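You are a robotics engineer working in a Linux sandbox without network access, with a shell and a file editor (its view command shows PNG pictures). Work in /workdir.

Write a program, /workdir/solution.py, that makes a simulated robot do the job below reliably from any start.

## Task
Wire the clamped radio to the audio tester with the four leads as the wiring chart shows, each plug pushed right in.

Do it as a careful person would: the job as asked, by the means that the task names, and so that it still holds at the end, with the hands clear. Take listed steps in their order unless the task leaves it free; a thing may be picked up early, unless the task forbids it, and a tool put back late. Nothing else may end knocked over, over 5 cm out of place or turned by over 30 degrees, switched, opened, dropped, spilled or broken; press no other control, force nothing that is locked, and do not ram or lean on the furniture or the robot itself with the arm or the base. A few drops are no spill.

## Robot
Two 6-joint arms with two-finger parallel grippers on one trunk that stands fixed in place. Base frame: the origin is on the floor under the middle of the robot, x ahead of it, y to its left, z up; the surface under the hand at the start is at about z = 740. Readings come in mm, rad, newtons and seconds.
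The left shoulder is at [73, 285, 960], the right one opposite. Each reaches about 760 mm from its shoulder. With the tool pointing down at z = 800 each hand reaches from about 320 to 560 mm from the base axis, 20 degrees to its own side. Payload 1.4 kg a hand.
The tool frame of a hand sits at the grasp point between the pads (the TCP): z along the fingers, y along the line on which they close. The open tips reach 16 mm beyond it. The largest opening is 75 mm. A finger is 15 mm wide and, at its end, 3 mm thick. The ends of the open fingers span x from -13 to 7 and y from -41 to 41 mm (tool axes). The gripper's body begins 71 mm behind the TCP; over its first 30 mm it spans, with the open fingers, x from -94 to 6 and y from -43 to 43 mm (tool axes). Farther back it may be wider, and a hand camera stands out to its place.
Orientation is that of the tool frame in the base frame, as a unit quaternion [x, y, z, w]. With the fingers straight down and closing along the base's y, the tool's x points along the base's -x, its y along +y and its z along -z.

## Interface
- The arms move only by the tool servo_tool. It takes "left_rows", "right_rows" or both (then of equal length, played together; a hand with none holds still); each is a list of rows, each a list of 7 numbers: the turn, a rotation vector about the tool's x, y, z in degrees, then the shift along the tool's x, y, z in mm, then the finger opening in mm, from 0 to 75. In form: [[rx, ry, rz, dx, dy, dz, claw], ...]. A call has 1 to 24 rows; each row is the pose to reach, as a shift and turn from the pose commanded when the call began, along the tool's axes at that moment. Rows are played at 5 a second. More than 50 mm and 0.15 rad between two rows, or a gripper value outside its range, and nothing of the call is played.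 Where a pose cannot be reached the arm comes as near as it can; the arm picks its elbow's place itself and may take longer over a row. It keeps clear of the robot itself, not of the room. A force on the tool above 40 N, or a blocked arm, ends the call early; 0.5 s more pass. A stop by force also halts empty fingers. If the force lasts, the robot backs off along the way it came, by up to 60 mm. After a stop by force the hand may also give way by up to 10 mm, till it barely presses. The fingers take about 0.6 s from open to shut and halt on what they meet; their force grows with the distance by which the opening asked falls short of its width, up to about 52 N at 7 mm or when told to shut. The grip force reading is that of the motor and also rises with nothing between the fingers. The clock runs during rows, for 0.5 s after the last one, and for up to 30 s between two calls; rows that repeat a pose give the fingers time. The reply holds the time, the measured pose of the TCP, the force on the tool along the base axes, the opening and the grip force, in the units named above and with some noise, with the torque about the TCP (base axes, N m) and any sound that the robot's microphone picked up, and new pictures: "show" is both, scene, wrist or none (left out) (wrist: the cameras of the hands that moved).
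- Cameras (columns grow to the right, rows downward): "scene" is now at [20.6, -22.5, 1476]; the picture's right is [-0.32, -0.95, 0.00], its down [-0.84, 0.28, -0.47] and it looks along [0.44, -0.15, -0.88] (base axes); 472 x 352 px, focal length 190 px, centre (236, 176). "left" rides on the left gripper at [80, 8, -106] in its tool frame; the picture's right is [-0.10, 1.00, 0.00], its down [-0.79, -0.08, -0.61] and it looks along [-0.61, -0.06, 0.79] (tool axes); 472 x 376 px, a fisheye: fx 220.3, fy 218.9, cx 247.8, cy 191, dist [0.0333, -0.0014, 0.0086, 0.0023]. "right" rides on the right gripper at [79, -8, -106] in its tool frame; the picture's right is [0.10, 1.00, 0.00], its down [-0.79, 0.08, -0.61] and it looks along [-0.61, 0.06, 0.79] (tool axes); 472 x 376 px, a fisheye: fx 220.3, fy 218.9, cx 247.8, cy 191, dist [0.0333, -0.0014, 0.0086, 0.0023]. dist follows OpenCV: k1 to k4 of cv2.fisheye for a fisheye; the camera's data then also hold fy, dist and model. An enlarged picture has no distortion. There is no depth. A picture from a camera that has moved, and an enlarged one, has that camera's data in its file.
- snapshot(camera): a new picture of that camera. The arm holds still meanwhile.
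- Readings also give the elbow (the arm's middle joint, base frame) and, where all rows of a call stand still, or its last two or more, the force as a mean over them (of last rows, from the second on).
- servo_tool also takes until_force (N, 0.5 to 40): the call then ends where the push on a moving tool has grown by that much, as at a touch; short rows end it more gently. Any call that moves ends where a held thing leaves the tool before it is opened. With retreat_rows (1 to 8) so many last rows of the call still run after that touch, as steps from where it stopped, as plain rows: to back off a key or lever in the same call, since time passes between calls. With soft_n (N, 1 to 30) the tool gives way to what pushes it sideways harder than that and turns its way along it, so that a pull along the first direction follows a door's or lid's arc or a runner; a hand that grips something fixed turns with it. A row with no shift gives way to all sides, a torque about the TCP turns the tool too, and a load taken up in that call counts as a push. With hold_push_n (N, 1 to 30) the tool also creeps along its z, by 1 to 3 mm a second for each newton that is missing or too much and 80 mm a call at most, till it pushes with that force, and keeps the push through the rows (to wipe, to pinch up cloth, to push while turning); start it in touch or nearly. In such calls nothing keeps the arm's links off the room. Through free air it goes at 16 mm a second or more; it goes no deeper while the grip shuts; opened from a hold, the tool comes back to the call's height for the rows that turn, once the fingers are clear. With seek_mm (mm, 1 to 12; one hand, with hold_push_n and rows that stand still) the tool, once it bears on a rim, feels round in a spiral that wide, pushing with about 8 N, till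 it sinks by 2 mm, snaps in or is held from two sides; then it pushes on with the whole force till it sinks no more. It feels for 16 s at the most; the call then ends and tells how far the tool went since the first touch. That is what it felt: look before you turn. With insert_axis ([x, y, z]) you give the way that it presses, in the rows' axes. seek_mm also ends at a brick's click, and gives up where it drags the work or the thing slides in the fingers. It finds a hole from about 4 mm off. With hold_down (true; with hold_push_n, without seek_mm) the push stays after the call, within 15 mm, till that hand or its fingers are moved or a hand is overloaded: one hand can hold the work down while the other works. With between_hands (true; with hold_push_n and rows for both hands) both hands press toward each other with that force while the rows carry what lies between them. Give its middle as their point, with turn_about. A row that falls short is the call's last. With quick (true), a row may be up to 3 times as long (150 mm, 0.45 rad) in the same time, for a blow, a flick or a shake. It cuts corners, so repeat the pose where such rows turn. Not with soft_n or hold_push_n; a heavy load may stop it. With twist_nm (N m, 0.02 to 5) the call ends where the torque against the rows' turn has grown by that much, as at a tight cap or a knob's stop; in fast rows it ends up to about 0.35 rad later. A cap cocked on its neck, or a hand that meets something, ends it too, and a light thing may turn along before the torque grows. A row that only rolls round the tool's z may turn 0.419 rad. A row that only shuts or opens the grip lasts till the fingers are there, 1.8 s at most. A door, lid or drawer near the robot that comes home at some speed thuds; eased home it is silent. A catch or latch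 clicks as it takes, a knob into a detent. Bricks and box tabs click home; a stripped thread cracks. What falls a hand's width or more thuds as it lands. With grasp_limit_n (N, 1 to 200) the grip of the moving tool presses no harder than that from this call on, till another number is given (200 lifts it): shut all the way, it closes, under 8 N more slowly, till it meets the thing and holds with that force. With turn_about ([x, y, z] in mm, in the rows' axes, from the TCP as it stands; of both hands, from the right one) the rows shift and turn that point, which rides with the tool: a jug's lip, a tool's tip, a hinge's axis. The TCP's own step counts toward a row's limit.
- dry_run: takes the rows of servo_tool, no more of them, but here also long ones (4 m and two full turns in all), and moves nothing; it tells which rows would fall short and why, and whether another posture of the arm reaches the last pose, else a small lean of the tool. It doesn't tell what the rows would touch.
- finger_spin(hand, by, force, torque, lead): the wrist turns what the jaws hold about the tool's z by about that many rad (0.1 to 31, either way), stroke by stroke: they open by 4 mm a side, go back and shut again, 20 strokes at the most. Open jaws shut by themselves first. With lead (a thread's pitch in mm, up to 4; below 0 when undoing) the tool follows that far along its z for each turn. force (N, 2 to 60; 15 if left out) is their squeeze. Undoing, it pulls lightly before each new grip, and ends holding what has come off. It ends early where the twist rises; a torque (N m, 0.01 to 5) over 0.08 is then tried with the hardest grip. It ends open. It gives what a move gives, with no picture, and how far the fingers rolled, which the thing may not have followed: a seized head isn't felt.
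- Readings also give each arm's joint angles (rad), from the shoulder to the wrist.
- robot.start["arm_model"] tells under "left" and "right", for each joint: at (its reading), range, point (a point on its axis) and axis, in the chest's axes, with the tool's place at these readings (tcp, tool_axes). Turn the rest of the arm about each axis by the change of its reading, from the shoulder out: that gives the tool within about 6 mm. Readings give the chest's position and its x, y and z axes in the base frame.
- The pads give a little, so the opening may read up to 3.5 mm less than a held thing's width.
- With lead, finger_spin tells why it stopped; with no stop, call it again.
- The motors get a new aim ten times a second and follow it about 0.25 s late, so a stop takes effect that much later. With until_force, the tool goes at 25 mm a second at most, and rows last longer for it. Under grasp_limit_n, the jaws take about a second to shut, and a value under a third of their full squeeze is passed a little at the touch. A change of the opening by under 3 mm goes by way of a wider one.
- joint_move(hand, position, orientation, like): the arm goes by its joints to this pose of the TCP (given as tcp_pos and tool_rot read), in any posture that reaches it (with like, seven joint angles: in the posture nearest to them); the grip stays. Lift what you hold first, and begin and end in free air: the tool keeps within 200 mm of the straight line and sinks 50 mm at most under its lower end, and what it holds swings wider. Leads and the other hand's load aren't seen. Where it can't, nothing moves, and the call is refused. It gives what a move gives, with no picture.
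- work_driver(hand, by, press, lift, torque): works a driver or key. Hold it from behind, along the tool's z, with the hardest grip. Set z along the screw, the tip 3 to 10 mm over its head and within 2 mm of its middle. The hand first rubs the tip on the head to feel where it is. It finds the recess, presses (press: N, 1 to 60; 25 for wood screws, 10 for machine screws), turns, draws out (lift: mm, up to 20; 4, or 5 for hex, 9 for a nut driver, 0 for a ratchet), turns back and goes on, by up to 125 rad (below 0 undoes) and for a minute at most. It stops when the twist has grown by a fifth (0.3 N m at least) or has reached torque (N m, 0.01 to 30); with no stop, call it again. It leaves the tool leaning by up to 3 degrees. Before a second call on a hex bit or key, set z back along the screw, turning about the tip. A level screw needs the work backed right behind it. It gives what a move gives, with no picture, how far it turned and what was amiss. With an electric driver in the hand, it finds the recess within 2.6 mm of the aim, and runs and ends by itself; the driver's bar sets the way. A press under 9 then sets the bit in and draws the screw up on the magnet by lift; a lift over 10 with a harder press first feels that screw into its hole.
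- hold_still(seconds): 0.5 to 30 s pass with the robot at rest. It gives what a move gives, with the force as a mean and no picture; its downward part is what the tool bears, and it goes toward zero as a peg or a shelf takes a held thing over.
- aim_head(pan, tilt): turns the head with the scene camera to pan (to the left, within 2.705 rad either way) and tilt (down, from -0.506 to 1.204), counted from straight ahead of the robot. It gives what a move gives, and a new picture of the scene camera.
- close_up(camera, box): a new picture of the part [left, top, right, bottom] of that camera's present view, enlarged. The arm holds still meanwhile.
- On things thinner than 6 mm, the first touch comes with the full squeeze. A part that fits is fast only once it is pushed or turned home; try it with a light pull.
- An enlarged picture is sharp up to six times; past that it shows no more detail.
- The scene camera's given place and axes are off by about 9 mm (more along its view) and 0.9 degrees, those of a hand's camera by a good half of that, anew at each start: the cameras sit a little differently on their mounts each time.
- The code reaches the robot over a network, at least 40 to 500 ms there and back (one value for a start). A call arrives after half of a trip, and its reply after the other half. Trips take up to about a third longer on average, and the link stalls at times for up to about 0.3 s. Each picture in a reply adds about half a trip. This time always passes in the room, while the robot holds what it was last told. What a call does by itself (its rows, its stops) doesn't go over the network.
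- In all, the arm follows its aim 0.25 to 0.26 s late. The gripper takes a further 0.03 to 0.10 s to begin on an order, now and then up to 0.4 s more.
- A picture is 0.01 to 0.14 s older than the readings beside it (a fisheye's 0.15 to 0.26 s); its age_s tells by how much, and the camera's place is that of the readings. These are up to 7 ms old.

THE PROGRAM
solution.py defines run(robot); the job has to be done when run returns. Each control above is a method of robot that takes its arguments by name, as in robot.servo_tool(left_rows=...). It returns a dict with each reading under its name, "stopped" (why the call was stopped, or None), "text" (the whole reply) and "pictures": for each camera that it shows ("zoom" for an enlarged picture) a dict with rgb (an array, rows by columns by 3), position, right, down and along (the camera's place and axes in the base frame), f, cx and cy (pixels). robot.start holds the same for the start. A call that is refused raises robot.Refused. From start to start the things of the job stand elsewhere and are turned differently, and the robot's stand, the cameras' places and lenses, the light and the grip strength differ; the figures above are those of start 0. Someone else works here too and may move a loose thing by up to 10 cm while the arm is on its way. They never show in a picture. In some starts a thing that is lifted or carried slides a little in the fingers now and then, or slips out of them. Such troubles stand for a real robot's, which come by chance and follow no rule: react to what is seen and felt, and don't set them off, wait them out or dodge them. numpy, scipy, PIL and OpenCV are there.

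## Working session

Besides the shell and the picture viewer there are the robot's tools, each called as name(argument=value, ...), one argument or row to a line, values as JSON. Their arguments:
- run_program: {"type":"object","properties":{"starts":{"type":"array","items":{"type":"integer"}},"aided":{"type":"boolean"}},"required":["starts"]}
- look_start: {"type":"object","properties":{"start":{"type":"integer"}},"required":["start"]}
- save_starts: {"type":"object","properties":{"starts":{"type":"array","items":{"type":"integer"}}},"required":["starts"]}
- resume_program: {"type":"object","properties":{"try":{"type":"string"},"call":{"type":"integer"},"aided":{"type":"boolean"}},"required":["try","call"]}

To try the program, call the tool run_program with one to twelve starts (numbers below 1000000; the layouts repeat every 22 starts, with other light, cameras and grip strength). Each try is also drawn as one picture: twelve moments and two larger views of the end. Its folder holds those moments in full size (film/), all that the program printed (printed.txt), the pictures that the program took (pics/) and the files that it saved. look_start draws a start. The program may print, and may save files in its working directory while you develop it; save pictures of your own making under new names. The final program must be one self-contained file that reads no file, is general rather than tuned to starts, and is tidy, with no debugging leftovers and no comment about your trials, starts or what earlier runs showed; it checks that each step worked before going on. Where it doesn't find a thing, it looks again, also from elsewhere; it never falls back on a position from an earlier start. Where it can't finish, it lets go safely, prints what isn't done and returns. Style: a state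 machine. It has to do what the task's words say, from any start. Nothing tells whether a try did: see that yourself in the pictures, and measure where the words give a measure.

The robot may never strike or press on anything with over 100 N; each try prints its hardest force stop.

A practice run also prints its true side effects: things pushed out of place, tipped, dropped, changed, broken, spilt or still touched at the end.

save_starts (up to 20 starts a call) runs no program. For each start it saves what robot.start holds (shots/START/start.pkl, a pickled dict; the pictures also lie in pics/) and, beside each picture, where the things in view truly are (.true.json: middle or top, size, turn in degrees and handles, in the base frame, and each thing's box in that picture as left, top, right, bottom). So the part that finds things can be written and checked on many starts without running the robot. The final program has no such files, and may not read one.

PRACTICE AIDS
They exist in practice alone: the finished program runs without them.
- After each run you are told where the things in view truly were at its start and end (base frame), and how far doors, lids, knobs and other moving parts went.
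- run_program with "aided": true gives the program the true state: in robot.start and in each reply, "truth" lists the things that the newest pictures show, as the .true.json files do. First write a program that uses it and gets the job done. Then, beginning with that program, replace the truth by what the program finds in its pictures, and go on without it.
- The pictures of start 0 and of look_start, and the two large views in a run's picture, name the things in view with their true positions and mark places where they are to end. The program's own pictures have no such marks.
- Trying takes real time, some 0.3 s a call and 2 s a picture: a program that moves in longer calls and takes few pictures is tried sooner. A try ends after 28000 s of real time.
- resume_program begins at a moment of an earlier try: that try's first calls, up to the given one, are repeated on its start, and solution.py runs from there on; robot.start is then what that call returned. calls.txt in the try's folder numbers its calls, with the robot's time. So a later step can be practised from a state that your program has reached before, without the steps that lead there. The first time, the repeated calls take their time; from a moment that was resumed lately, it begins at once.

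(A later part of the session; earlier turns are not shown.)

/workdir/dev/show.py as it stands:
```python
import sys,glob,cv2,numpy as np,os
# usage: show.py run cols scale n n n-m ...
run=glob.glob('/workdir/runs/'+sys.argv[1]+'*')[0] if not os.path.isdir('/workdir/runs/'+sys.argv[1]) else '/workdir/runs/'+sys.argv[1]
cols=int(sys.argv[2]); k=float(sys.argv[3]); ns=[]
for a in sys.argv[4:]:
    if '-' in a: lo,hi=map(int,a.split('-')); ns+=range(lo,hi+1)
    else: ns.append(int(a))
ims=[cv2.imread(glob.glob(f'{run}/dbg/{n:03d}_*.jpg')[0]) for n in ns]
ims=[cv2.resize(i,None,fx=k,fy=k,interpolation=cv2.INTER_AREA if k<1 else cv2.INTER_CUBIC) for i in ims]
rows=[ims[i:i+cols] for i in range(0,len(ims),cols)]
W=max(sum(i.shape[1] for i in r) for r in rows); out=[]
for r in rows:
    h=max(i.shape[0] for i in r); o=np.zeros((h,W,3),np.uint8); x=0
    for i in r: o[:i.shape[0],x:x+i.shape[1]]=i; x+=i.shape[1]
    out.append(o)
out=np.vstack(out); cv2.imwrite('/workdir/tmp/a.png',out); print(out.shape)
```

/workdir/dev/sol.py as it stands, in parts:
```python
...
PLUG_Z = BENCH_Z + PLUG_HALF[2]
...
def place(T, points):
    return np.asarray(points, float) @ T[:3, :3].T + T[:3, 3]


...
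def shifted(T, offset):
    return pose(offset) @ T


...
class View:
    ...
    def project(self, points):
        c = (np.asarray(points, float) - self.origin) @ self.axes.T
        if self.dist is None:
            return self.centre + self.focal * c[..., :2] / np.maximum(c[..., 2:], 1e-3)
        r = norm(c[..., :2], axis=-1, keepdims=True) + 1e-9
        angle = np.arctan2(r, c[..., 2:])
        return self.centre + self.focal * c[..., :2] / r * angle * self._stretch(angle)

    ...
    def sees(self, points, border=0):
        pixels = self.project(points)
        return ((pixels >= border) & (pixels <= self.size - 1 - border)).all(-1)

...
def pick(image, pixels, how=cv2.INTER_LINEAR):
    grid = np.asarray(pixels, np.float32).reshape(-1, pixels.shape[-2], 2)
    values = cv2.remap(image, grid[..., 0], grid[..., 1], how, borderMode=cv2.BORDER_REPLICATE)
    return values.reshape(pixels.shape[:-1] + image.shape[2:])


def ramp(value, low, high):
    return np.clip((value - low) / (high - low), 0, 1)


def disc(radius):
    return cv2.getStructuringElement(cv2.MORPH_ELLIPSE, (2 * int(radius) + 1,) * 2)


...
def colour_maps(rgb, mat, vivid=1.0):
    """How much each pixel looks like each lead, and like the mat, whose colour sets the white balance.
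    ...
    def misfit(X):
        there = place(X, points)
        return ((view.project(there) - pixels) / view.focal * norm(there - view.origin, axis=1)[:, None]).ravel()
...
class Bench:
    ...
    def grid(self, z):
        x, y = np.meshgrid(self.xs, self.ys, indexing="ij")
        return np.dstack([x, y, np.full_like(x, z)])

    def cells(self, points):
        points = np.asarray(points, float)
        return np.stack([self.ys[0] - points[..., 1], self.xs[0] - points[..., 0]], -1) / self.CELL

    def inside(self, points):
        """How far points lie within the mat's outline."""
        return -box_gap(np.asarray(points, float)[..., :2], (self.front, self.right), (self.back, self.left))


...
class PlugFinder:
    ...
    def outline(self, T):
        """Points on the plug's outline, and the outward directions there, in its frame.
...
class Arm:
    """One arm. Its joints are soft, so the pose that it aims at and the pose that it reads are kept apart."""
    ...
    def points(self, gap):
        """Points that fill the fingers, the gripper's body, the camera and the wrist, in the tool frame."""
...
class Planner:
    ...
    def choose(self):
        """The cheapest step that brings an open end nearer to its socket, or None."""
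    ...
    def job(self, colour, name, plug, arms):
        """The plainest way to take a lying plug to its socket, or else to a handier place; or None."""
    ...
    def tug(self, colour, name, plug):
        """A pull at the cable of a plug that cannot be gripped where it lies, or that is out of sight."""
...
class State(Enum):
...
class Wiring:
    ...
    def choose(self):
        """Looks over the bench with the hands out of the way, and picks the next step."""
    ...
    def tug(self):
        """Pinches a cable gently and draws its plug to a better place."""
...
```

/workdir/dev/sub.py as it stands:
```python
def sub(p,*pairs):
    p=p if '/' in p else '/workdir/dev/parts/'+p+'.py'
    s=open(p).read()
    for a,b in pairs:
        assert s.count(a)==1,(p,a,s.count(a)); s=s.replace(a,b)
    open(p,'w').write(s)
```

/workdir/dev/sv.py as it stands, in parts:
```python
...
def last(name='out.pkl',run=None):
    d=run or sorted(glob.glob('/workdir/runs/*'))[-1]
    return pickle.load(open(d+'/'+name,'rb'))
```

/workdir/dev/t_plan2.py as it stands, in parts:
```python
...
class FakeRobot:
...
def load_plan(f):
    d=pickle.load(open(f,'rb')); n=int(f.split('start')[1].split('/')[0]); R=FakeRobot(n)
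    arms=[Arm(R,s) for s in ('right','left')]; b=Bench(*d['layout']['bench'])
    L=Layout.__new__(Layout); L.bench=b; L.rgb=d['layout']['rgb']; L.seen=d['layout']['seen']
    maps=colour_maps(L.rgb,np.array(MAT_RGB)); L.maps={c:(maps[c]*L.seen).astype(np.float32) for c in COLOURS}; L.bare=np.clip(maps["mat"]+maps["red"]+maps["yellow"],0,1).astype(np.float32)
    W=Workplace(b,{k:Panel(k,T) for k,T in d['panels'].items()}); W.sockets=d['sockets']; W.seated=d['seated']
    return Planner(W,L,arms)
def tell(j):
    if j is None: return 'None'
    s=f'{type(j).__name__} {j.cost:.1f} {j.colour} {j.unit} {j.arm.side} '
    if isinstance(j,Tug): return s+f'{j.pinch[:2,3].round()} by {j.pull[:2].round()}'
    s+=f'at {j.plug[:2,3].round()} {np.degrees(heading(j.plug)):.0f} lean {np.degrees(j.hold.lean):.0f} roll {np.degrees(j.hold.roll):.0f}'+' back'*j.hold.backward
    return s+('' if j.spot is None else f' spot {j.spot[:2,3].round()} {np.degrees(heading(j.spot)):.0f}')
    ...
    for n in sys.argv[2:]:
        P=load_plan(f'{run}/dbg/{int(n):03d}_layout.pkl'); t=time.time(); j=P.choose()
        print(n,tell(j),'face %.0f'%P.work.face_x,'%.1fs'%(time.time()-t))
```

View /workdir/tmp/a.png

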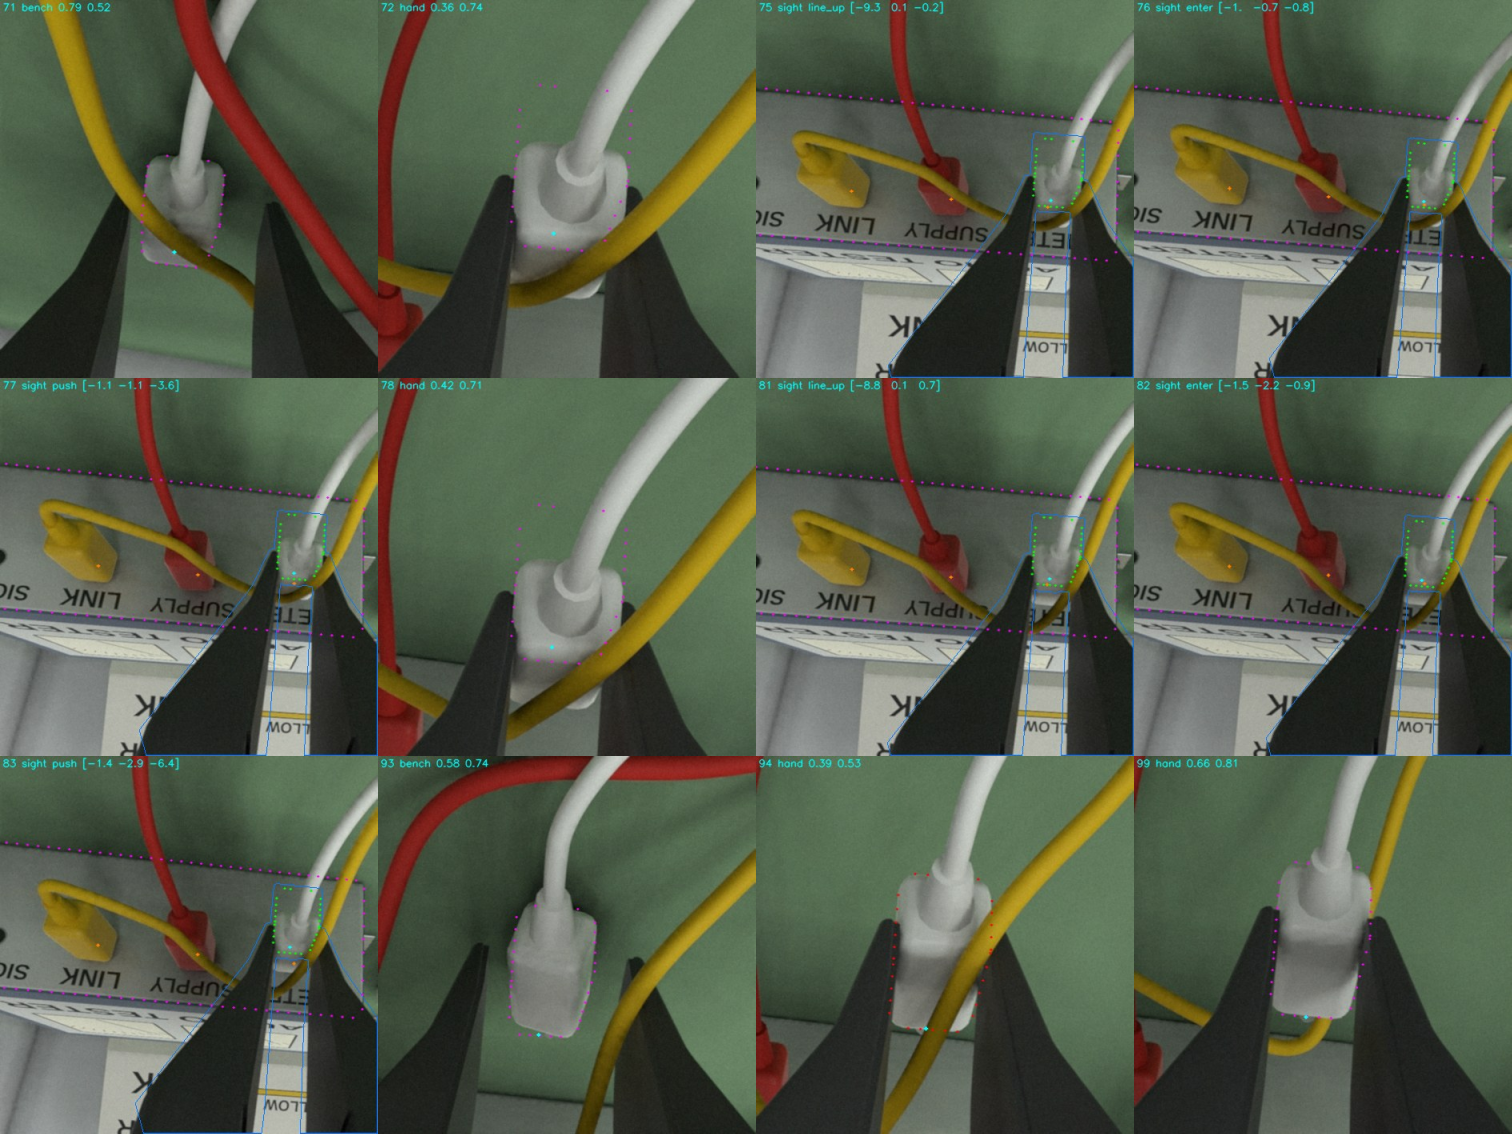

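```bash
cd /workdir; cp -r dev/parts dev/parts_020; cp dev/sol.py dev/sol_020.py; python3 - <<'EOF'
import sys; sys.path.insert(0,'dev')
from sub import sub
sub('40_plug',
('''        if colour == "black":
            self.skin = np.maximum(self.fill, maps["grey"]).astype(np.float32)
''','''        if colour == "black":
            self.skin = np.maximum(self.fill, maps["grey"]).astype(np.float32)
        maps = colour_maps(view.image, view.mat)
        others = {"red": ("yellow", "white"), "yellow": ("red", "white")}.get(colour, ("red", "yellow"))
        leads = (sum(maps[other] for other in others) > 0.7).astype(np.uint8)
        self.covered = cv2.dilate(cv2.morphologyEx(leads, cv2.MORPH_OPEN, disc(4)), disc(2))
'''),
('''        edge *= pick(self.skin, inside) * (1 - pick(self.spill, outside))
        return (0.7 * edge.mean(1) + 0.3 * pick(self.fill, middle).mean(1)) * self.view.sees(place(T, shifts), 10)
''','''        edge *= pick(self.skin, inside) * (1 - pick(self.spill, outside))
        edge = np.where(pick(self.covered, inside) | pick(self.covered, outside), self.HIDDEN, edge)
        fill = np.where(pick(self.covered, middle), self.HIDDEN, pick(self.fill, middle))
        return (0.7 * edge.mean(1) + 0.3 * fill.mean(1)) * self.view.sees(place(T, shifts), 10)
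'''),
('''outward, reach, inner=self.inner)''','''outward, reach, self.covered, self.inner)'''),
('''        share = (np.abs(misfit(T)) < 0.5).sum() / len(points)
''','''        hidden = pick(self.covered, self.view.project(place(T, points))).sum()
        share = ((np.abs(misfit(T)) < 0.5).sum() + self.HIDDEN * hidden) / len(points)
'''),
('''by its colour and its outline."""

''','''by its colour and its outline."""
    HIDDEN = 0.4                # what a point counts that another lead covers

'''))
sub('60_plan',
('''            step = self.job(colour, name, plug, self.arms) if plug is not None and self.work.fumbles[colour, name] < 2 else None
            step = step or self.tug(colour, name, plug)
''','''            step = self.tug(colour, name, plug) if self.remote(plug) else None
            if step is None and plug is not None and self.work.fumbles[colour, name] < 2:
                step = self.job(colour, name, plug, self.arms)
            if step is None and not self.remote(plug):
                step = self.tug(colour, name, plug)
'''),
('''    def urgency(self''','''    def remote(self, plug):
        """Whether a plug is out of sight or lies far back, so that it had better be drawn forward by its cable."""
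        return plug is None or plug[0, 3] > self.work.face_x + 110

    def urgency(self'''),
('''            return cost + 20 + 6 * (name == "tester")
''','''            return cost + (20 if self.remote(plug) else 25 + 6 * (name == "tester"))
'''),
('''points[along.argmax()] if len(points) else None''','''points[(points[:, 0] + along / 2).argmax()] if len(points) else None'''),
('''3 * ramp(T[0, 3], 520, 700)''','''4 * ramp(T[0, 3], 420, 720)'''))
sub('30_scene',
('''        _, labels, boxes, _ = cv2.connectedComponentsWithStats(cv2.dilate(lead, disc(3)))
''','''        unseen = cv2.dilate(lead, disc(20)) & ~self.seen & (self.bench.inside(self.bench.grid(PLUG_Z)) > 14)
        _, labels, boxes, _ = cv2.connectedComponentsWithStats(cv2.dilate(lead, disc(3)) | unseen)
'''))
sub('70_machine',('''        self.work.fumbles[self.end] = 0
        return State.CHOOSE

    def find_plug''','''        self.work.fumbles[self.end] = 0
        self.work.failures[self.end] += 1
        return State.CHOOSE

    def find_plug'''))
EOF
bash dev/build.sh dev/hook.py; python3 dev/t_plan2.py 020_start58 79 81 93; python3 dev/t_plan2.py 020_start48 64 77; python3 dev/t_plan2.py 020_start69 106 122 126 142; python3 dev/t_plan2.py 020_start67 68 80; cat dev/t_black.py; cat dev/t_chain.py; head -20 dev/t_track.py; ls runs
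```

```text
79 Tug 22.0 black radio left [523. 225.] by [-141.   51.] face 445 2.2s
81 Tug 22.0 black tester left [520. 208.] by [-141.   51.] face 445 0.5s
93 Tug 22.0 black tester left [410. 207.] by [-115.  -96.] face 445 1.0s
64 Tug 22.0 black radio left [543. 122.] by [-200.    0.] face 449 1.3s
77 None face 449 1.0s
106 Job 20.9 black radio left at [677. 248.] -24 lean 35 roll 7 face 442 1.0s
122 Job 21.3 black radio left at [674. 244.] -30 lean 35 roll 14 face 442 0.7s
126 Job 21.6 black radio left at [589. 212.] 24 lean 20 roll -21 face 442 1.6s
142 Job 27.4 black radio left at [517. 190.] 30 lean 20 roll -21 face 442 0.2s
68 Job 26.4 black radio left at [447. 263.] -30 lean 35 roll 7 face 447 0.3s
80 Job 33.0 black tester right at [421. 211.] -18 lean 35 roll 21 face 447 0.3s
import sys; sys.path.insert(0,'/workdir/dev')
from t_hand import *
from multiprocessing import Pool
import sol
def items(colour='black',kind='bench',near=True,pat='01[6-9]*'):
    out=[]
    for f in sorted(glob.glob(f'/workdir/runs/{pat}/dbg/*_{kind}.pkl')):
        d=pickle.load(open(f,'rb'))
        if d['colour']!=colour or kind=='bench' and (d['args'][0]<20)!=near: continue
        d['tag']=f.split('/')[3][1:3]+'/'+f.split('start')[1].split('/')[0]+':'+str(int(os.path.basename(f)[:3])); out.append(d)
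    return out
def one(d):
    v=mkview(d['view']); F=PlugFinder(v,d['colour']); last=[]
    fit=F.fit
    def rec(*a,**k):
        r=fit(*a,**k); last.append(r); return r
    F.fit=rec
    T=F.on_bench(d['guess'],*d['args']); X=last[-1][0]
    k=0.75 if d['args'][0]<20 else 2.2
    im=big(v,k); p=F.outline(X)[0] if hasattr(F,'outline') else plug_outline(X,v.origin)[0]
    dots(im,v.project(place(X,p)),(255,0,255) if T is not None else (255,0,0),k,.7); dots(im,v.project(place(X,[[15+PIN_LENGTH[d['colour']],0,0]])),(0,255,255),k,1.5)
    c=(v.project(place(X,[8,0,0]))*k).astype(int); c=np.clip(c,0,im.shape[0]); S=130; P=np.pad(im,((S*2,S*2),(S*2,S*2),(0,0)))
    im=P[c[1]+S:c[1]+3*S,c[0]+2*S-90:c[0]+2*S+90].copy(); cv2.putText(im,d['tag']+' %.2f'%last[-1][1],(3,12),0,.42,(0,255,255),1)
    return im,last[-1][1],T is not None
if __name__=='__main__':
    D=items(sys.argv[1],near=sys.argv[2]=='near',pat=os.environ.get('PAT','01[6-9]*')); sel=sys.argv[3:]
    if len(sel)==1 and '::' in sel[0]: a,b=sel[0].split('::'); D=D[int(a)::int(b)]
    elif sel: D=[d for d in D if d['tag'] in sel]
    with Pool(2) as p: R=p.map(one,D)
    print(len(D),'none',sum(not r[2] for r in R),'fitness',np.percentile([r[1] for r in R],[0,10,50]).round(2))
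    sheet([r[0] for r in R][:50],10,'a')
import sys; sys.path.insert(0,'/workdir/dev')
from gt import *
from multiprocessing import Pool
S=[s for s in pickle.load(open('/workdir/tmp/hands.pkl','rb')) if s['GT'] is not None and s['first']]
def finder(d):
    v=mkview(d['view']); return PlugFinder(v,d['colour'])
def chain(s):
    plug=None
    for f in s['benches']:
        d=pickle.load(open(f,'rb')); T=finder(d).on_bench(d['guess'] if plug is None else plug,*d['args'])
        plug=plug if T is None else T
    held=inv(d['tool'])@plug
    along,across=unit(held[:3,0]*[1,0,1]),[0,np.sign(held[1,1]),0]
    return s['d']['tool']@pose(held[:3,3]*[1,0,1],np.column_stack([along,across,np.cross(along,across)]))
def stats(name,E):
    E=np.array(E); print(f'{name:16s}',len(E),'med',np.median(E,0).round(1),'rms',np.sqrt(((E-[0,0,0,-2])**2).mean(0)).round(1),'max',np.abs(E).max(0).round(1))
def both(s):
    g=chain(s); F=finder(s['d']); T=F.in_hand(g); return g,T,F.quality
if __name__=='__main__':
    from t_hand import crop
    from sv import sheet
    with Pool(2) as p: R=p.map(both,S)
    for c in COLOURS:
        stats(c+' guess',[err(r[0],s['GT'],c) for s,r in zip(S,R) if s['colour']==c])
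        stats(c+' fit',[err(r[1],s['GT'],c) for s,r in zip(S,R) if s['colour']==c and r[1] is not None]); print('   fitness',np.sort([np.mean(r[2]) for s,r in zip(S,R) if s['colour']==c])[:5])
    ims=[]
    for s,(g,T,q) in zip(S,R):
        e=None if T is None else err(T,s['GT'],s['colour'])
        if e is None or np.abs(e[1:3]).max()>1.8:
            tag=f"{s['run'][1:3]}/{s['run'][9:]}:{s['n']}"; print(tag,s['colour'],s['hold'],err(g,s['GT'],s['colour']).round(1),e if e is None else e.round(1),np.round(q,2))
            im=crop(mkview(s['d']['view']),T,s['colour'],1.0,170,[(s['GT'],(0,255,0))]); cv2.putText(im,tag,(3,15),0,.5,(0,255,255),1); ims.append(im)
    if ims: sheet(ims[:14],7,'a')
import sys; sys.path.insert(0,'/workdir/dev')
from draw import *
import pickle,glob,os,time
def mkview(d):
    v=View.__new__(View); v.__dict__.update(d); v.image=cv2.GaussianBlur(v.rgb.astype(np.float32),(0,0),0.7); v.mat=d.get('mat',mat_colour(v.rgb,np.array(MAT_RGB)*0.85)); return v
def panels(run):
    P={}
    for f in sorted(glob.glob(f'{run}/dbg/*_learn.pkl')):
        d=pickle.load(open(f,'rb')); p=Panel(d['name'],d['pose'])
        if p.learn(mkview(d['view']),d['hidden']) is not None: P[d['name']]=p
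    return P
if __name__=='__main__':
    run=glob.glob('/workdir/runs/'+sys.argv[1]+'*')[0]; P=panels(run); ns=[int(a) for a in sys.argv[2:]]; ims=[]; D=[]
    for f in sorted(glob.glob(f'{run}/dbg/*_sight.pkl')):
        n=int(os.path.basename(f)[:3])
        if ns and n not in ns: continue
        d=pickle.load(open(f,'rb')); v=mkview(d['view']); p=P[d['name']]; p.quality=None
        T=p.track(v,d['hidden'],d['guess'],d['reach']); tip=place(d['tool']@d['grip'],[15+PIN_LENGTH[d['colour']],0,0])
        dd=None if T is None or d['T'] is None else np.r_[place(inv(T),tip)-place(inv(d['T']),tip),six(inv(d['T'])@T)[3:]]
        if dd is not None: D.append(dd)
002_start1
004_start12
005_start20
006_start12
007_start0
007_start1
007_start10
007_start2
007_start3
007_start4
007_start5
007_start6
007_start7
007_start8
007_start9
008_start11
008_start12
008_start13
008_start14
008_start15
008_start16
008_start17
008_start18
008_start19
008_start20
008_start21
009_start12
010_start12
011_start1
011_start8
011_start9
012_start12
013_start12
014_start12
015_start12
016_start1
017_start1
018_start23
018_start25
018_start29
018_start34
019_start36
019_start45
019_start47
019_start56
020_start48
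020_start58
020_start67
020_start69
```

```bash
cd /workdir; cat > dev/t_tug.py <<'EOF'
import sys; sys.path.insert(0,'/workdir/dev')
from t_plan2 import *
ims=[]
for a in sys.argv[1:]:
    r,n=a.split(':'); run=glob.glob('/workdir/runs/'+r+'*')[0]
    P=load_plan(f'{run}/dbg/{int(n):03d}_layout.pkl'); L=P.layout; last=[]
    st=L.strand
    def rec(*a,**k):
        r=st(*a,**k); last.append(r); return r
    L.strand=rec
    t=time.time(); j=P.choose(); print(a,tell(j),'%.1fs'%(time.time()-t))
    im=L.rgb.copy(); im[~L.seen]//=2
    if last:
        for p,x in zip(*last[-1][:2]):
            c=L.bench.cells(p).astype(int); im[c[1],c[0]]=(255,int(min(255,x/1.5)),0)
    pt=lambda T: tuple(int(x) for x in L.bench.cells(T[:3,3]))
    if isinstance(j,Tug): cv2.arrowedLine(im,pt(j.pinch),pt(shifted(j.pinch,j.pull)),(0,255,255),1)
    elif j: cv2.circle(im,pt(j.plug),16,(0,255,255),1)
    im=cv2.resize(im[:,:300],(375,535)); cv2.putText(im,a,(3,13),0,.5,(0,255,255),1); ims.append(im)
while len(ims)%4: ims.append(ims[0]*0)
cv2.imwrite('tmp/a.png',np.vstack([np.hstack(ims[k:k+4]) for k in range(0,len(ims),4)])[:,:,::-1])
EOF
python3 dev/t_tug.py 020_start58:79 020_start58:81 020_start58:93 020_start48:64 020_start48:77 020_start69:106 020_start69:122 020_start69:126
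```

```text
020_start58:79 Tug 22.0 black radio left [523. 225.] by [-141.   51.] 1.3s
020_start58:81 Tug 22.0 black tester left [520. 208.] by [-141.   51.] 0.5s
020_start58:93 Tug 22.0 black tester left [410. 207.] by [-115.  -96.] 1.7s
020_start48:64 Tug 22.0 black radio left [543. 122.] by [-200.    0.] 1.3s
020_start48:77 None 1.0s
020_start69:106 Job 20.9 black radio left at [677. 248.] -24 lean 35 roll 7 1.7s
020_start69:122 Job 21.3 black radio left at [674. 244.] -30 lean 35 roll 14 0.7s
020_start69:126 Job 21.6 black radio left at [589. 212.] 24 lean 20 roll -21 0.9s
```

View /workdir/tmp/a.png

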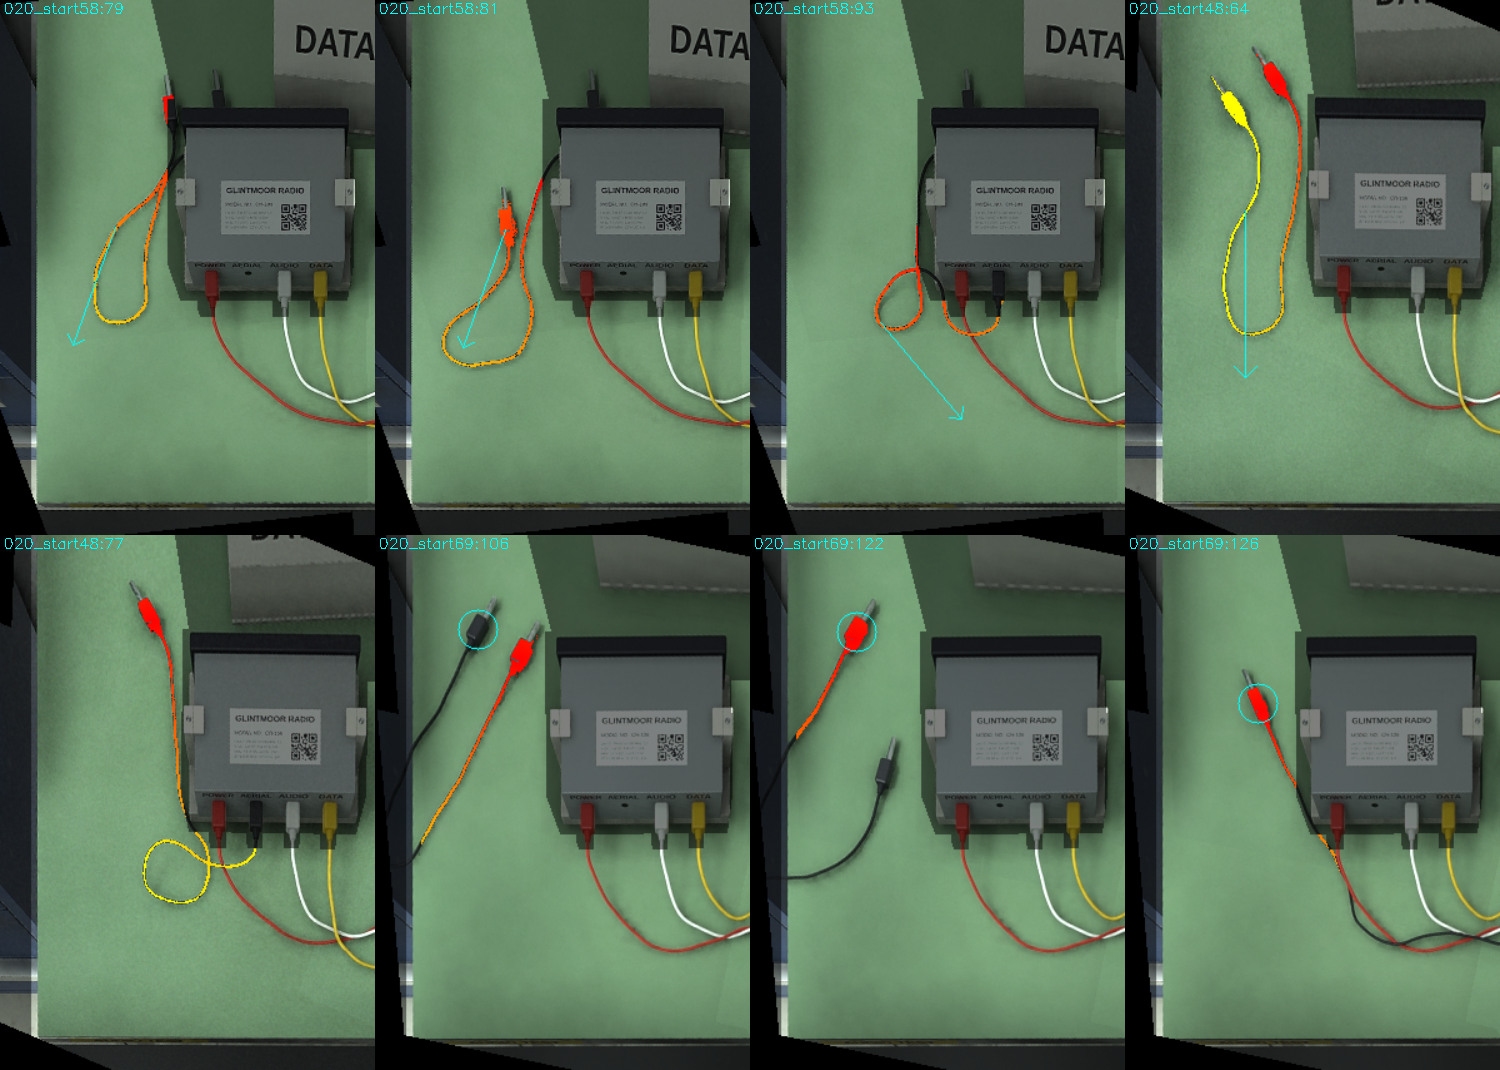

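```bash
cd /workdir; awk '$1>394 && $1<465' runs/020_start69*/log.txt | cut -c1-190; python3 dev/show.py 020_start69 4 0.8 107 110-113 115-119
```

```text
 395.1 [106] JOB black left -> radio cost 20.9 lean 35 roll 7 at [677.2 248. ] -24 true 695 237 747 yaw -29 tilt 90
 403.6   [107] offset [1.3 0.5 5. ]
 408.6   [108] bench  q 0.67 0.78 at [706.6 234.4 747.5] -33 rel [ 30.1  -1.6 -74.    2.5   0.8  -9.3]  true 695 237 747 yaw -29 tilt 90
 408.6   replanned None
 414.0 [109] JOB black left -> radio cost 20.9 lean 35 roll 7 at [677.2 248. ] -24 true 695 237 747 yaw -29 tilt 90
 424.2   [110] bench  q 0.63 0.77 at [698.6 237.  751.1] -33 rel [ 18.4  -7.7 -73.    1.    1.2  -9.4]  true 695 237 747 yaw -29 tilt 90
 426.0   [111] bench NONE q 0.22 0.26 at [704.1 244.7 757.8] -32 rel [ -7.2   4.3 -31.5   0.6   0.6   1.2]  true 694 236 747 yaw -29 tilt 90
 427.3   [112] bench NONE q 0.30 0.34 at [702.  244.2 750. ] -34 rel [ -8.5   2.6 -36.7   1.6   2.5  -1.2]  true 693 234 747 yaw -31 tilt 90
 428.5   [113] bench  q 0.73 0.81 at [698.4 236.  758. ] -34 rel [12.   4.6  5.8  2.8 -0.9 -1.2]  true 693 234 747 yaw -31 tilt 90
 430.2   stopped in row 2 (left hand): the force on the tool passed its limit at 40 
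 430.2 !! grasp Interrupted stopped in row 2 (left hand): the force on the tool passed its limit at 40 N (the readings are from after the stop); the commanded pose is now the measured one
 430.2 RECOVER
 436.2 [114] JOB black left -> tester RELAY cost 28.8 lean 35 roll -7 spot [ 288.7 -253. ] -74 at [648.7 195.5] -24 true 666 185 747 yaw -29 tilt 90
 447.5   [115] bench  q 0.70 0.84 at [666.3 183.4 752.7] -33 rel [ 18.4  -7.  -65.8  -0.1  -1.9  -9.3]  true 666 185 747 yaw -29 tilt 90
 449.3   [116] bench NONE q 0.27 0.48 at [674.5 190.1 758.5] -35 rel [ -1.1   7.  -23.   -0.3  -2.7  -2.3]  true 665 182 747 yaw -31 tilt 90
 450.4   [117] bench  q 0.83 0.99 at [665.7 184.9 755.8] -33 rel [-0.5 -0.5 -2.5  0.5 -5.3 -0.1]  true 664 182 747 yaw -30 tilt 90
 451.6   [118] bench  q 0.80 0.98 at [664.5 185.  755.6] -32 rel [-1.4 -1.1 -0.8  0.7 -5.2  0.4]  true 664 182 747 yaw -30 tilt 90
 452.8   [119] bench  q 0.83 0.98 at [663.4 184.8 755.7] -33 rel [-3.1 -1.6 -1.8  0.5 -4.9  0.3]  true 664 182 747 yaw -30 tilt 90
 455.5   shut 0.0 21.2
 456.8 !! grasp Interrupted the fingers did not shut on the plug alone
 456.8 RECOVER
 463.2 [120] JOB tug black left [567.2 235.5] by [-150.    0.]
 463.2 TUG
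(1134, 1512, 3)
```

View /workdir/tmp/a.png

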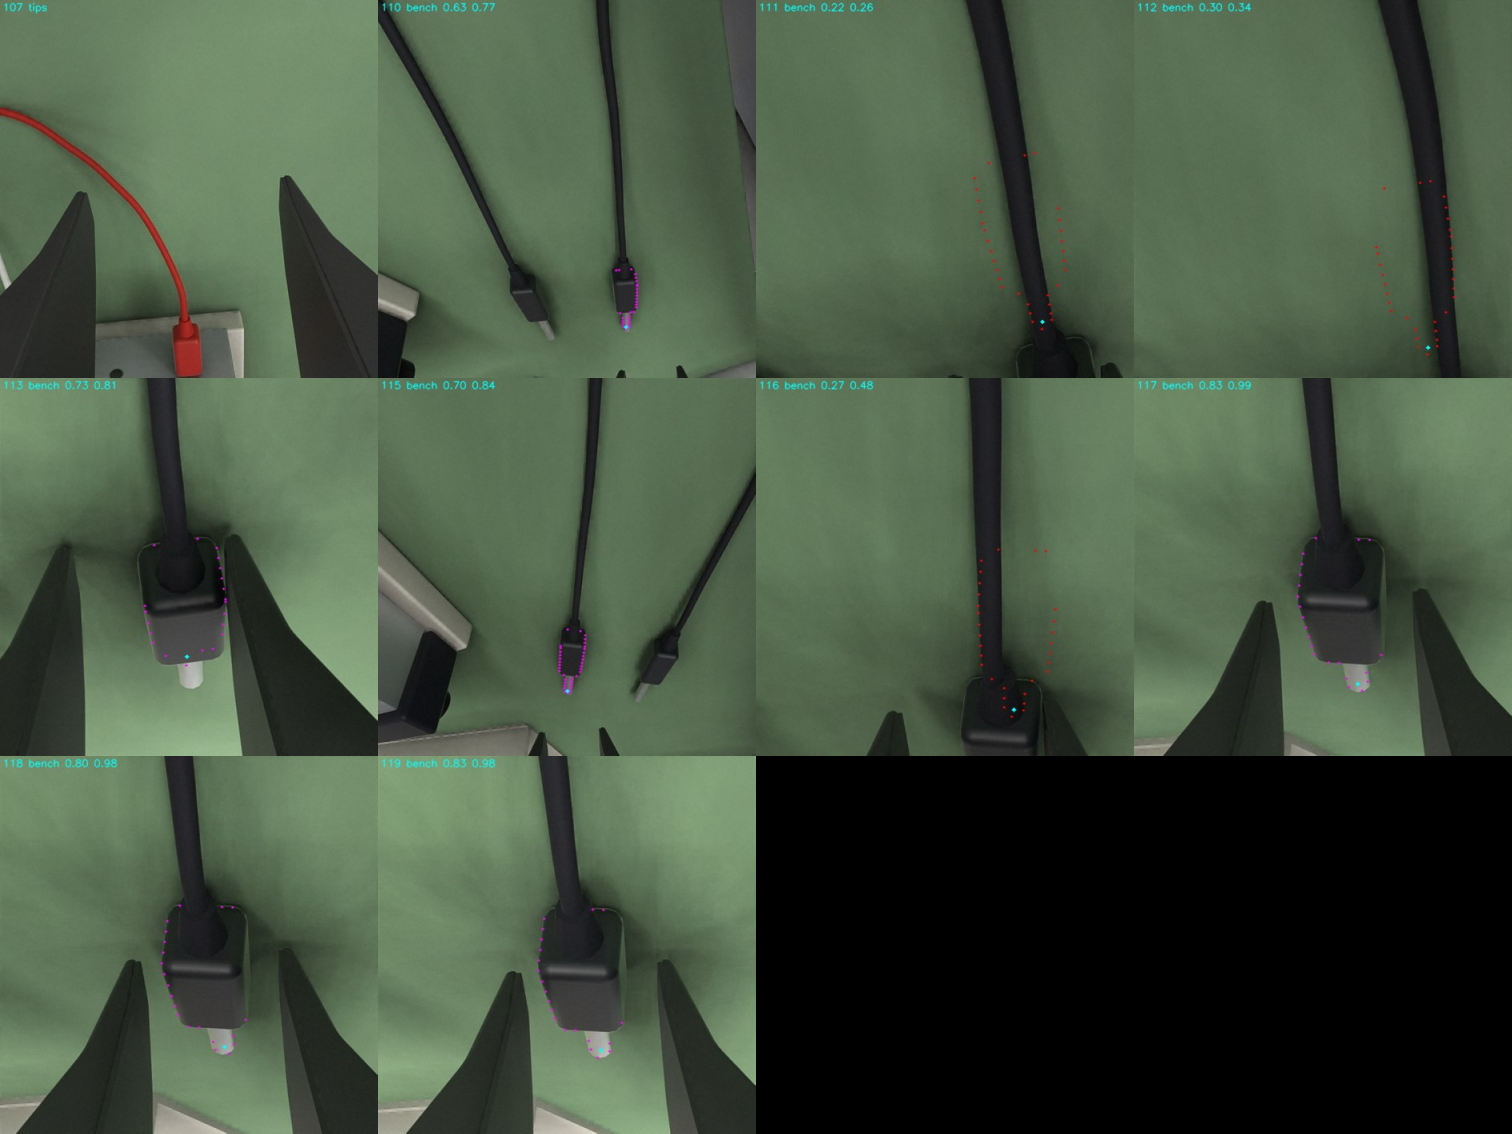

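```bash
cd /workdir; awk '$1>462 && $1<490' runs/020_start69*/log.txt | cut -c1-190; ls runs/020_start69*/; grep -n "" runs/020_start69*/calls.txt | awk '$0 ~ / 4(2[4-9]|30|4[7-9]|5[0-7])\.[0-9]/' | cut -c1-250 | head -40; python3 dev/show.py 020_start69 2 1 114 120
```

```text
 463.2 [120] JOB tug black left [567.2 235.5] by [-150.    0.]
 463.2 TUG
 473.8   [121] cable [-0.5  3.2  0.1  0.3 -0.   1.3]
 477.7   stopped in row 10 (left hand): the force on the tool changed by as much as 
 480.0   shut 3.2 6.6
 488.9 [122] JOB black left -> tester RELAY cost 28.9 lean 35 roll 0 spot [ 288.7 -253. ] -74 at [506.2 210.5] -12 true 524 201 747 yaw -15 tilt 90
calls.txt
dbg
film
film.png
log.txt
pics
printed.txt
solution.py
325:325 424.2 s servo_tool
326:326 424.4 s close_up
327:327 426.0 s servo_tool
328:328 426.1 s close_up
329:329 427.3 s servo_tool
330:330 427.4 s close_up
331:331 428.5 s servo_tool
332:332 428.7 s close_up
333:333 430.2 s servo_tool
341:341 447.5 s servo_tool
342:342 447.6 s close_up
343:343 449.3 s servo_tool
344:344 449.4 s close_up
345:345 450.4 s servo_tool
346:346 450.6 s close_up
347:347 451.6 s servo_tool
348:348 451.8 s close_up
349:349 452.8 s servo_tool
350:350 452.9 s close_up
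351:351 455.5 s servo_tool
352:352 456.8 s servo_tool
(427, 1200, 3)
```

View /workdir/tmp/a.png

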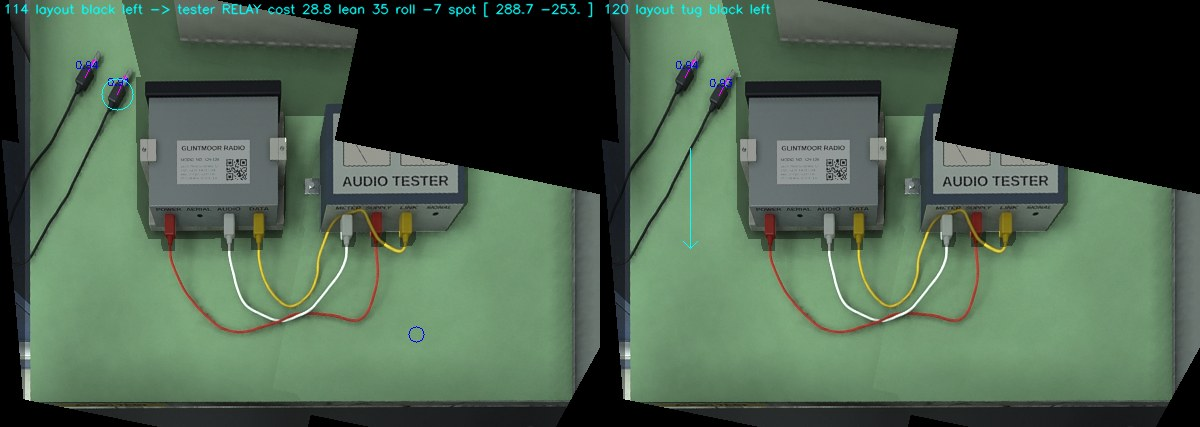

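```bash
cd /workdir; python3 - <<'EOF'
import sys; sys.path.insert(0,'dev')
from t_plan2 import *
run=glob.glob('runs/020_start69*')[0]
for n in (108,110,111,112,113,115,116,117,118,119):
    d=pickle.load(open(f'{run}/dbg/{n:03d}_bench.pkl','rb')); print(n,d['tool'][:3,3].round(1),'guess',d['guess'][:3,3].round(1))
M=pickle.load(open(f'{run}/dbg/moves.pkl','rb'))
np.set_printoptions(precision=3,suppress=True,linewidth=200)
for m in M:
    if 403<m['t']<460: print('%.1f'%m['t'],m['state'],m['n'],m['unsure'],'%.0f'%m['dist'],m['q'],'lag',m['lag'],'err',m['err'].round(1))
print(Arm(FakeRobot(3),'left').limits.T)
EOF
```

```text
108 [671.  249.6 834.9] guess [677.2 248.  747.5]
110 [675.3 253.  837.4] guess [677.2 248.  747.5]
111 [699.2 239.9 803. ] guess [698.6 237.  751.1]
112 [698.1 240.5 800.5] guess [698.6 237.  751.1]
113 [679.1 241.3 767.4] guess [698.6 237.  751.1]
115 [644.9 201.7 832.1] guess [648.7 195.5 747.5]
116 [665.5 189.  795.1] guess [666.3 183.4 752.7]
117 [661.1 190.6 772.2] guess [666.3 183.4 752.7]
118 [660.8 190.8 770.3] guess [665.7 184.9 755.8]
119 [661.3 190.  771.3] guess [664.5 185.  755.6]
403.6 approach 107 False 20 [0.623 0.351 1.866 0.946 1.573 0.621] lag [ 0.    -0.016 -0.008 -0.     0.001 -0.001] err [-3.5  2.4 -5.9]
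404.7 approach 107 False 405 [ 0.08   1.068  0.702  0.75   1.48  -0.344] lag [ 0.     0.026 -0.043  0.023 -0.005 -0.002] err [-1.8  1.   2.2]
407.6 approach 107 False 53 [ 0.08   1.098  0.815  0.602  1.477 -0.342] lag [-0.001  0.014  0.022 -0.024 -0.003 -0.004] err [ 1.8 -0.3 13.3]
408.6 choose 108 False 51 [ 0.08   1.086  0.653  0.778  1.477 -0.342] lag [ 0.     0.01   0.005 -0.007 -0.002 -0.003] err [0.2 0.3 6.8]
410.3 choose 108 False 497 [-0.483 -0.485  2.182  1.201  1.569  0.002] lag [-0.016 -0.015  0.018 -0.001  0.001 -0.001] err [ 4.7 -0.8  2.5]
414.0 approach 109 False 496 [ 0.072  1.087  0.7    0.754  1.477 -0.335] lag [ 0.009  0.006 -0.039  0.019 -0.001 -0.01 ] err [-3.4  5.7 -8.6]
422.9 approach 109 False 42 [ 0.075  1.112  0.78   0.614  1.475 -0.346] lag [ 0.006 -0.004  0.063 -0.038 -0.    -0.002] err [ 6.7  3.3 16.6]
424.2 grasp 110 False 47 [ 0.077  1.393  0.377  0.747  1.384 -0.482] lag [ 0.004 -0.042  0.146 -0.065 -0.005  0.   ] err [ 9.7  2.5 19.7]
426.0 grasp 111 False 13 [ 0.077  1.368  0.412  0.721  1.386 -0.473] lag [ 0.003 -0.007  0.059 -0.017 -0.002  0.   ] err [ 7.8  1.5 15.4]
427.3 grasp 112 False 11 [ 0.077  1.398  0.464  0.75   1.384 -0.476] lag [ 0.003 -0.022  0.008 -0.043 -0.002 -0.005] err [-12.2   2.8 -14.5]
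431.3 choose 113 True 109 [ 0.077  1.134  0.569  0.897  1.384 -0.473] lag [-0.001  0.009 -0.032  0.021 -0.001 -0.001] err [-1.  -0.3 -3.7]
432.8 choose 113 False 488 [-0.489 -0.504  2.194  1.201  1.56   0.003] lag [-0.01   0.004  0.006 -0.     0.01  -0.003] err [ 2.6 -2.5  2.2]
436.2 approach 114 False 487 [ 0.096  1.019  0.803  0.756  1.302 -0.185] lag [ 0.011  0.018 -0.042  0.023 -0.004 -0.009] err [-1.7  7.1 -2.4]
446.3 approach 114 False 48 [ 0.105  1.054  0.901  0.607  1.302 -0.19 ] lag [ 0.003  0.01   0.021 -0.017 -0.004 -0.002] err [ 3.2  1.8 11.1]
447.5 grasp 115 False 47 [ 0.112  1.34   0.489  0.777  1.225 -0.33 ] lag [ 0.003 -0.004  0.049 -0.018 -0.012 -0.004] err [ 7.1  2.6 12.2]
449.3 grasp 116 False 9 [ 0.108  1.356  0.531  0.737  1.216 -0.33 ] lag [ 0.002 -0.017  0.044 -0.044 -0.004  0.002] err [-1.9  1.9  0.9]
450.4 grasp 117 False 5 [ 0.106  1.351  0.55   0.721  1.216 -0.33 ] lag [ 0.001 -0.025  0.04  -0.027  0.    -0.002] err [-0.9  0.7 -3.7]
451.6 grasp 118 False 2 [ 0.108  1.337  0.574  0.703  1.216 -0.33 ] lag [-0.    -0.03   0.056 -0.033  0.002  0.002] err [ 0.9 -0.6 -1.7]
455.5 grasp 119 False 10 [ 0.108  1.306  0.592  0.698  1.215 -0.328] lag [ 0.001 -0.002  0.01   0.01   0.005  0.   ] err [ 4.3 -0.7  3.4]
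458.1 choose 119 False 90 [ 0.106  1.094  0.667  0.84   1.215 -0.328] lag [-0.    -0.006 -0.005  0.011  0.004 -0.002] err [ 0.8 -0.9 -4. ]
459.5 choose 119 False 491 [-0.49  -0.489  2.182  1.196  1.567 -0.009] lag [-0.01  -0.012  0.019  0.004  0.001  0.007] err [5.2 1.  3.3]
[[-2.583 -1.536  0.035 -1.536  0.035 -2.059]
 [ 3.019  2.059  3.054  1.536  3.107  2.059]]
```

```bash
cd /workdir; python3 - <<'EOF'
import pickle,glob,numpy as np
np.set_printoptions(precision=1,suppress=True,linewidth=200)
R=[]
for f in glob.glob('runs/0[12]*/dbg/moves.pkl'):
    for m in pickle.load(open(f,'rb')):
        R.append((m['q'][2],m['q'][1],np.linalg.norm(m['err']),m['dist'],m['state'],m['side'],f.split('/')[1],m['t'],m['err']))
for lo,hi in ((0,.5),(.5,.7),(.7,.8),(.8,.9),(.9,1),(1,1.1),(1.1,1.2),(1.2,1.4),(1.4,1.7),(1.7,3)):
    for st in (('grasp','line_up'),('approach','carry','tug','relay')):
        e=[r[2] for r in R if lo<=r[0]<hi and r[4] in st]
        print(lo,hi,st[0],len(e),np.percentile(e,[50,90,100]) if e else '',end='   |   ')
    print()
for r in R:
    if r[0]<0.95 and r[4] in('grasp','line_up','tug') and '69' not in r[6]: print(r[6],r[7],r[4],r[5],'elbow %.2f sh %.2f dist %.0f'%(r[0],r[1],r[3]),r[8])
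EOF
```

```text
Traceback (most recent call last):
  File "<stdin>", line 6, in <module>
KeyError: 'dist'
```

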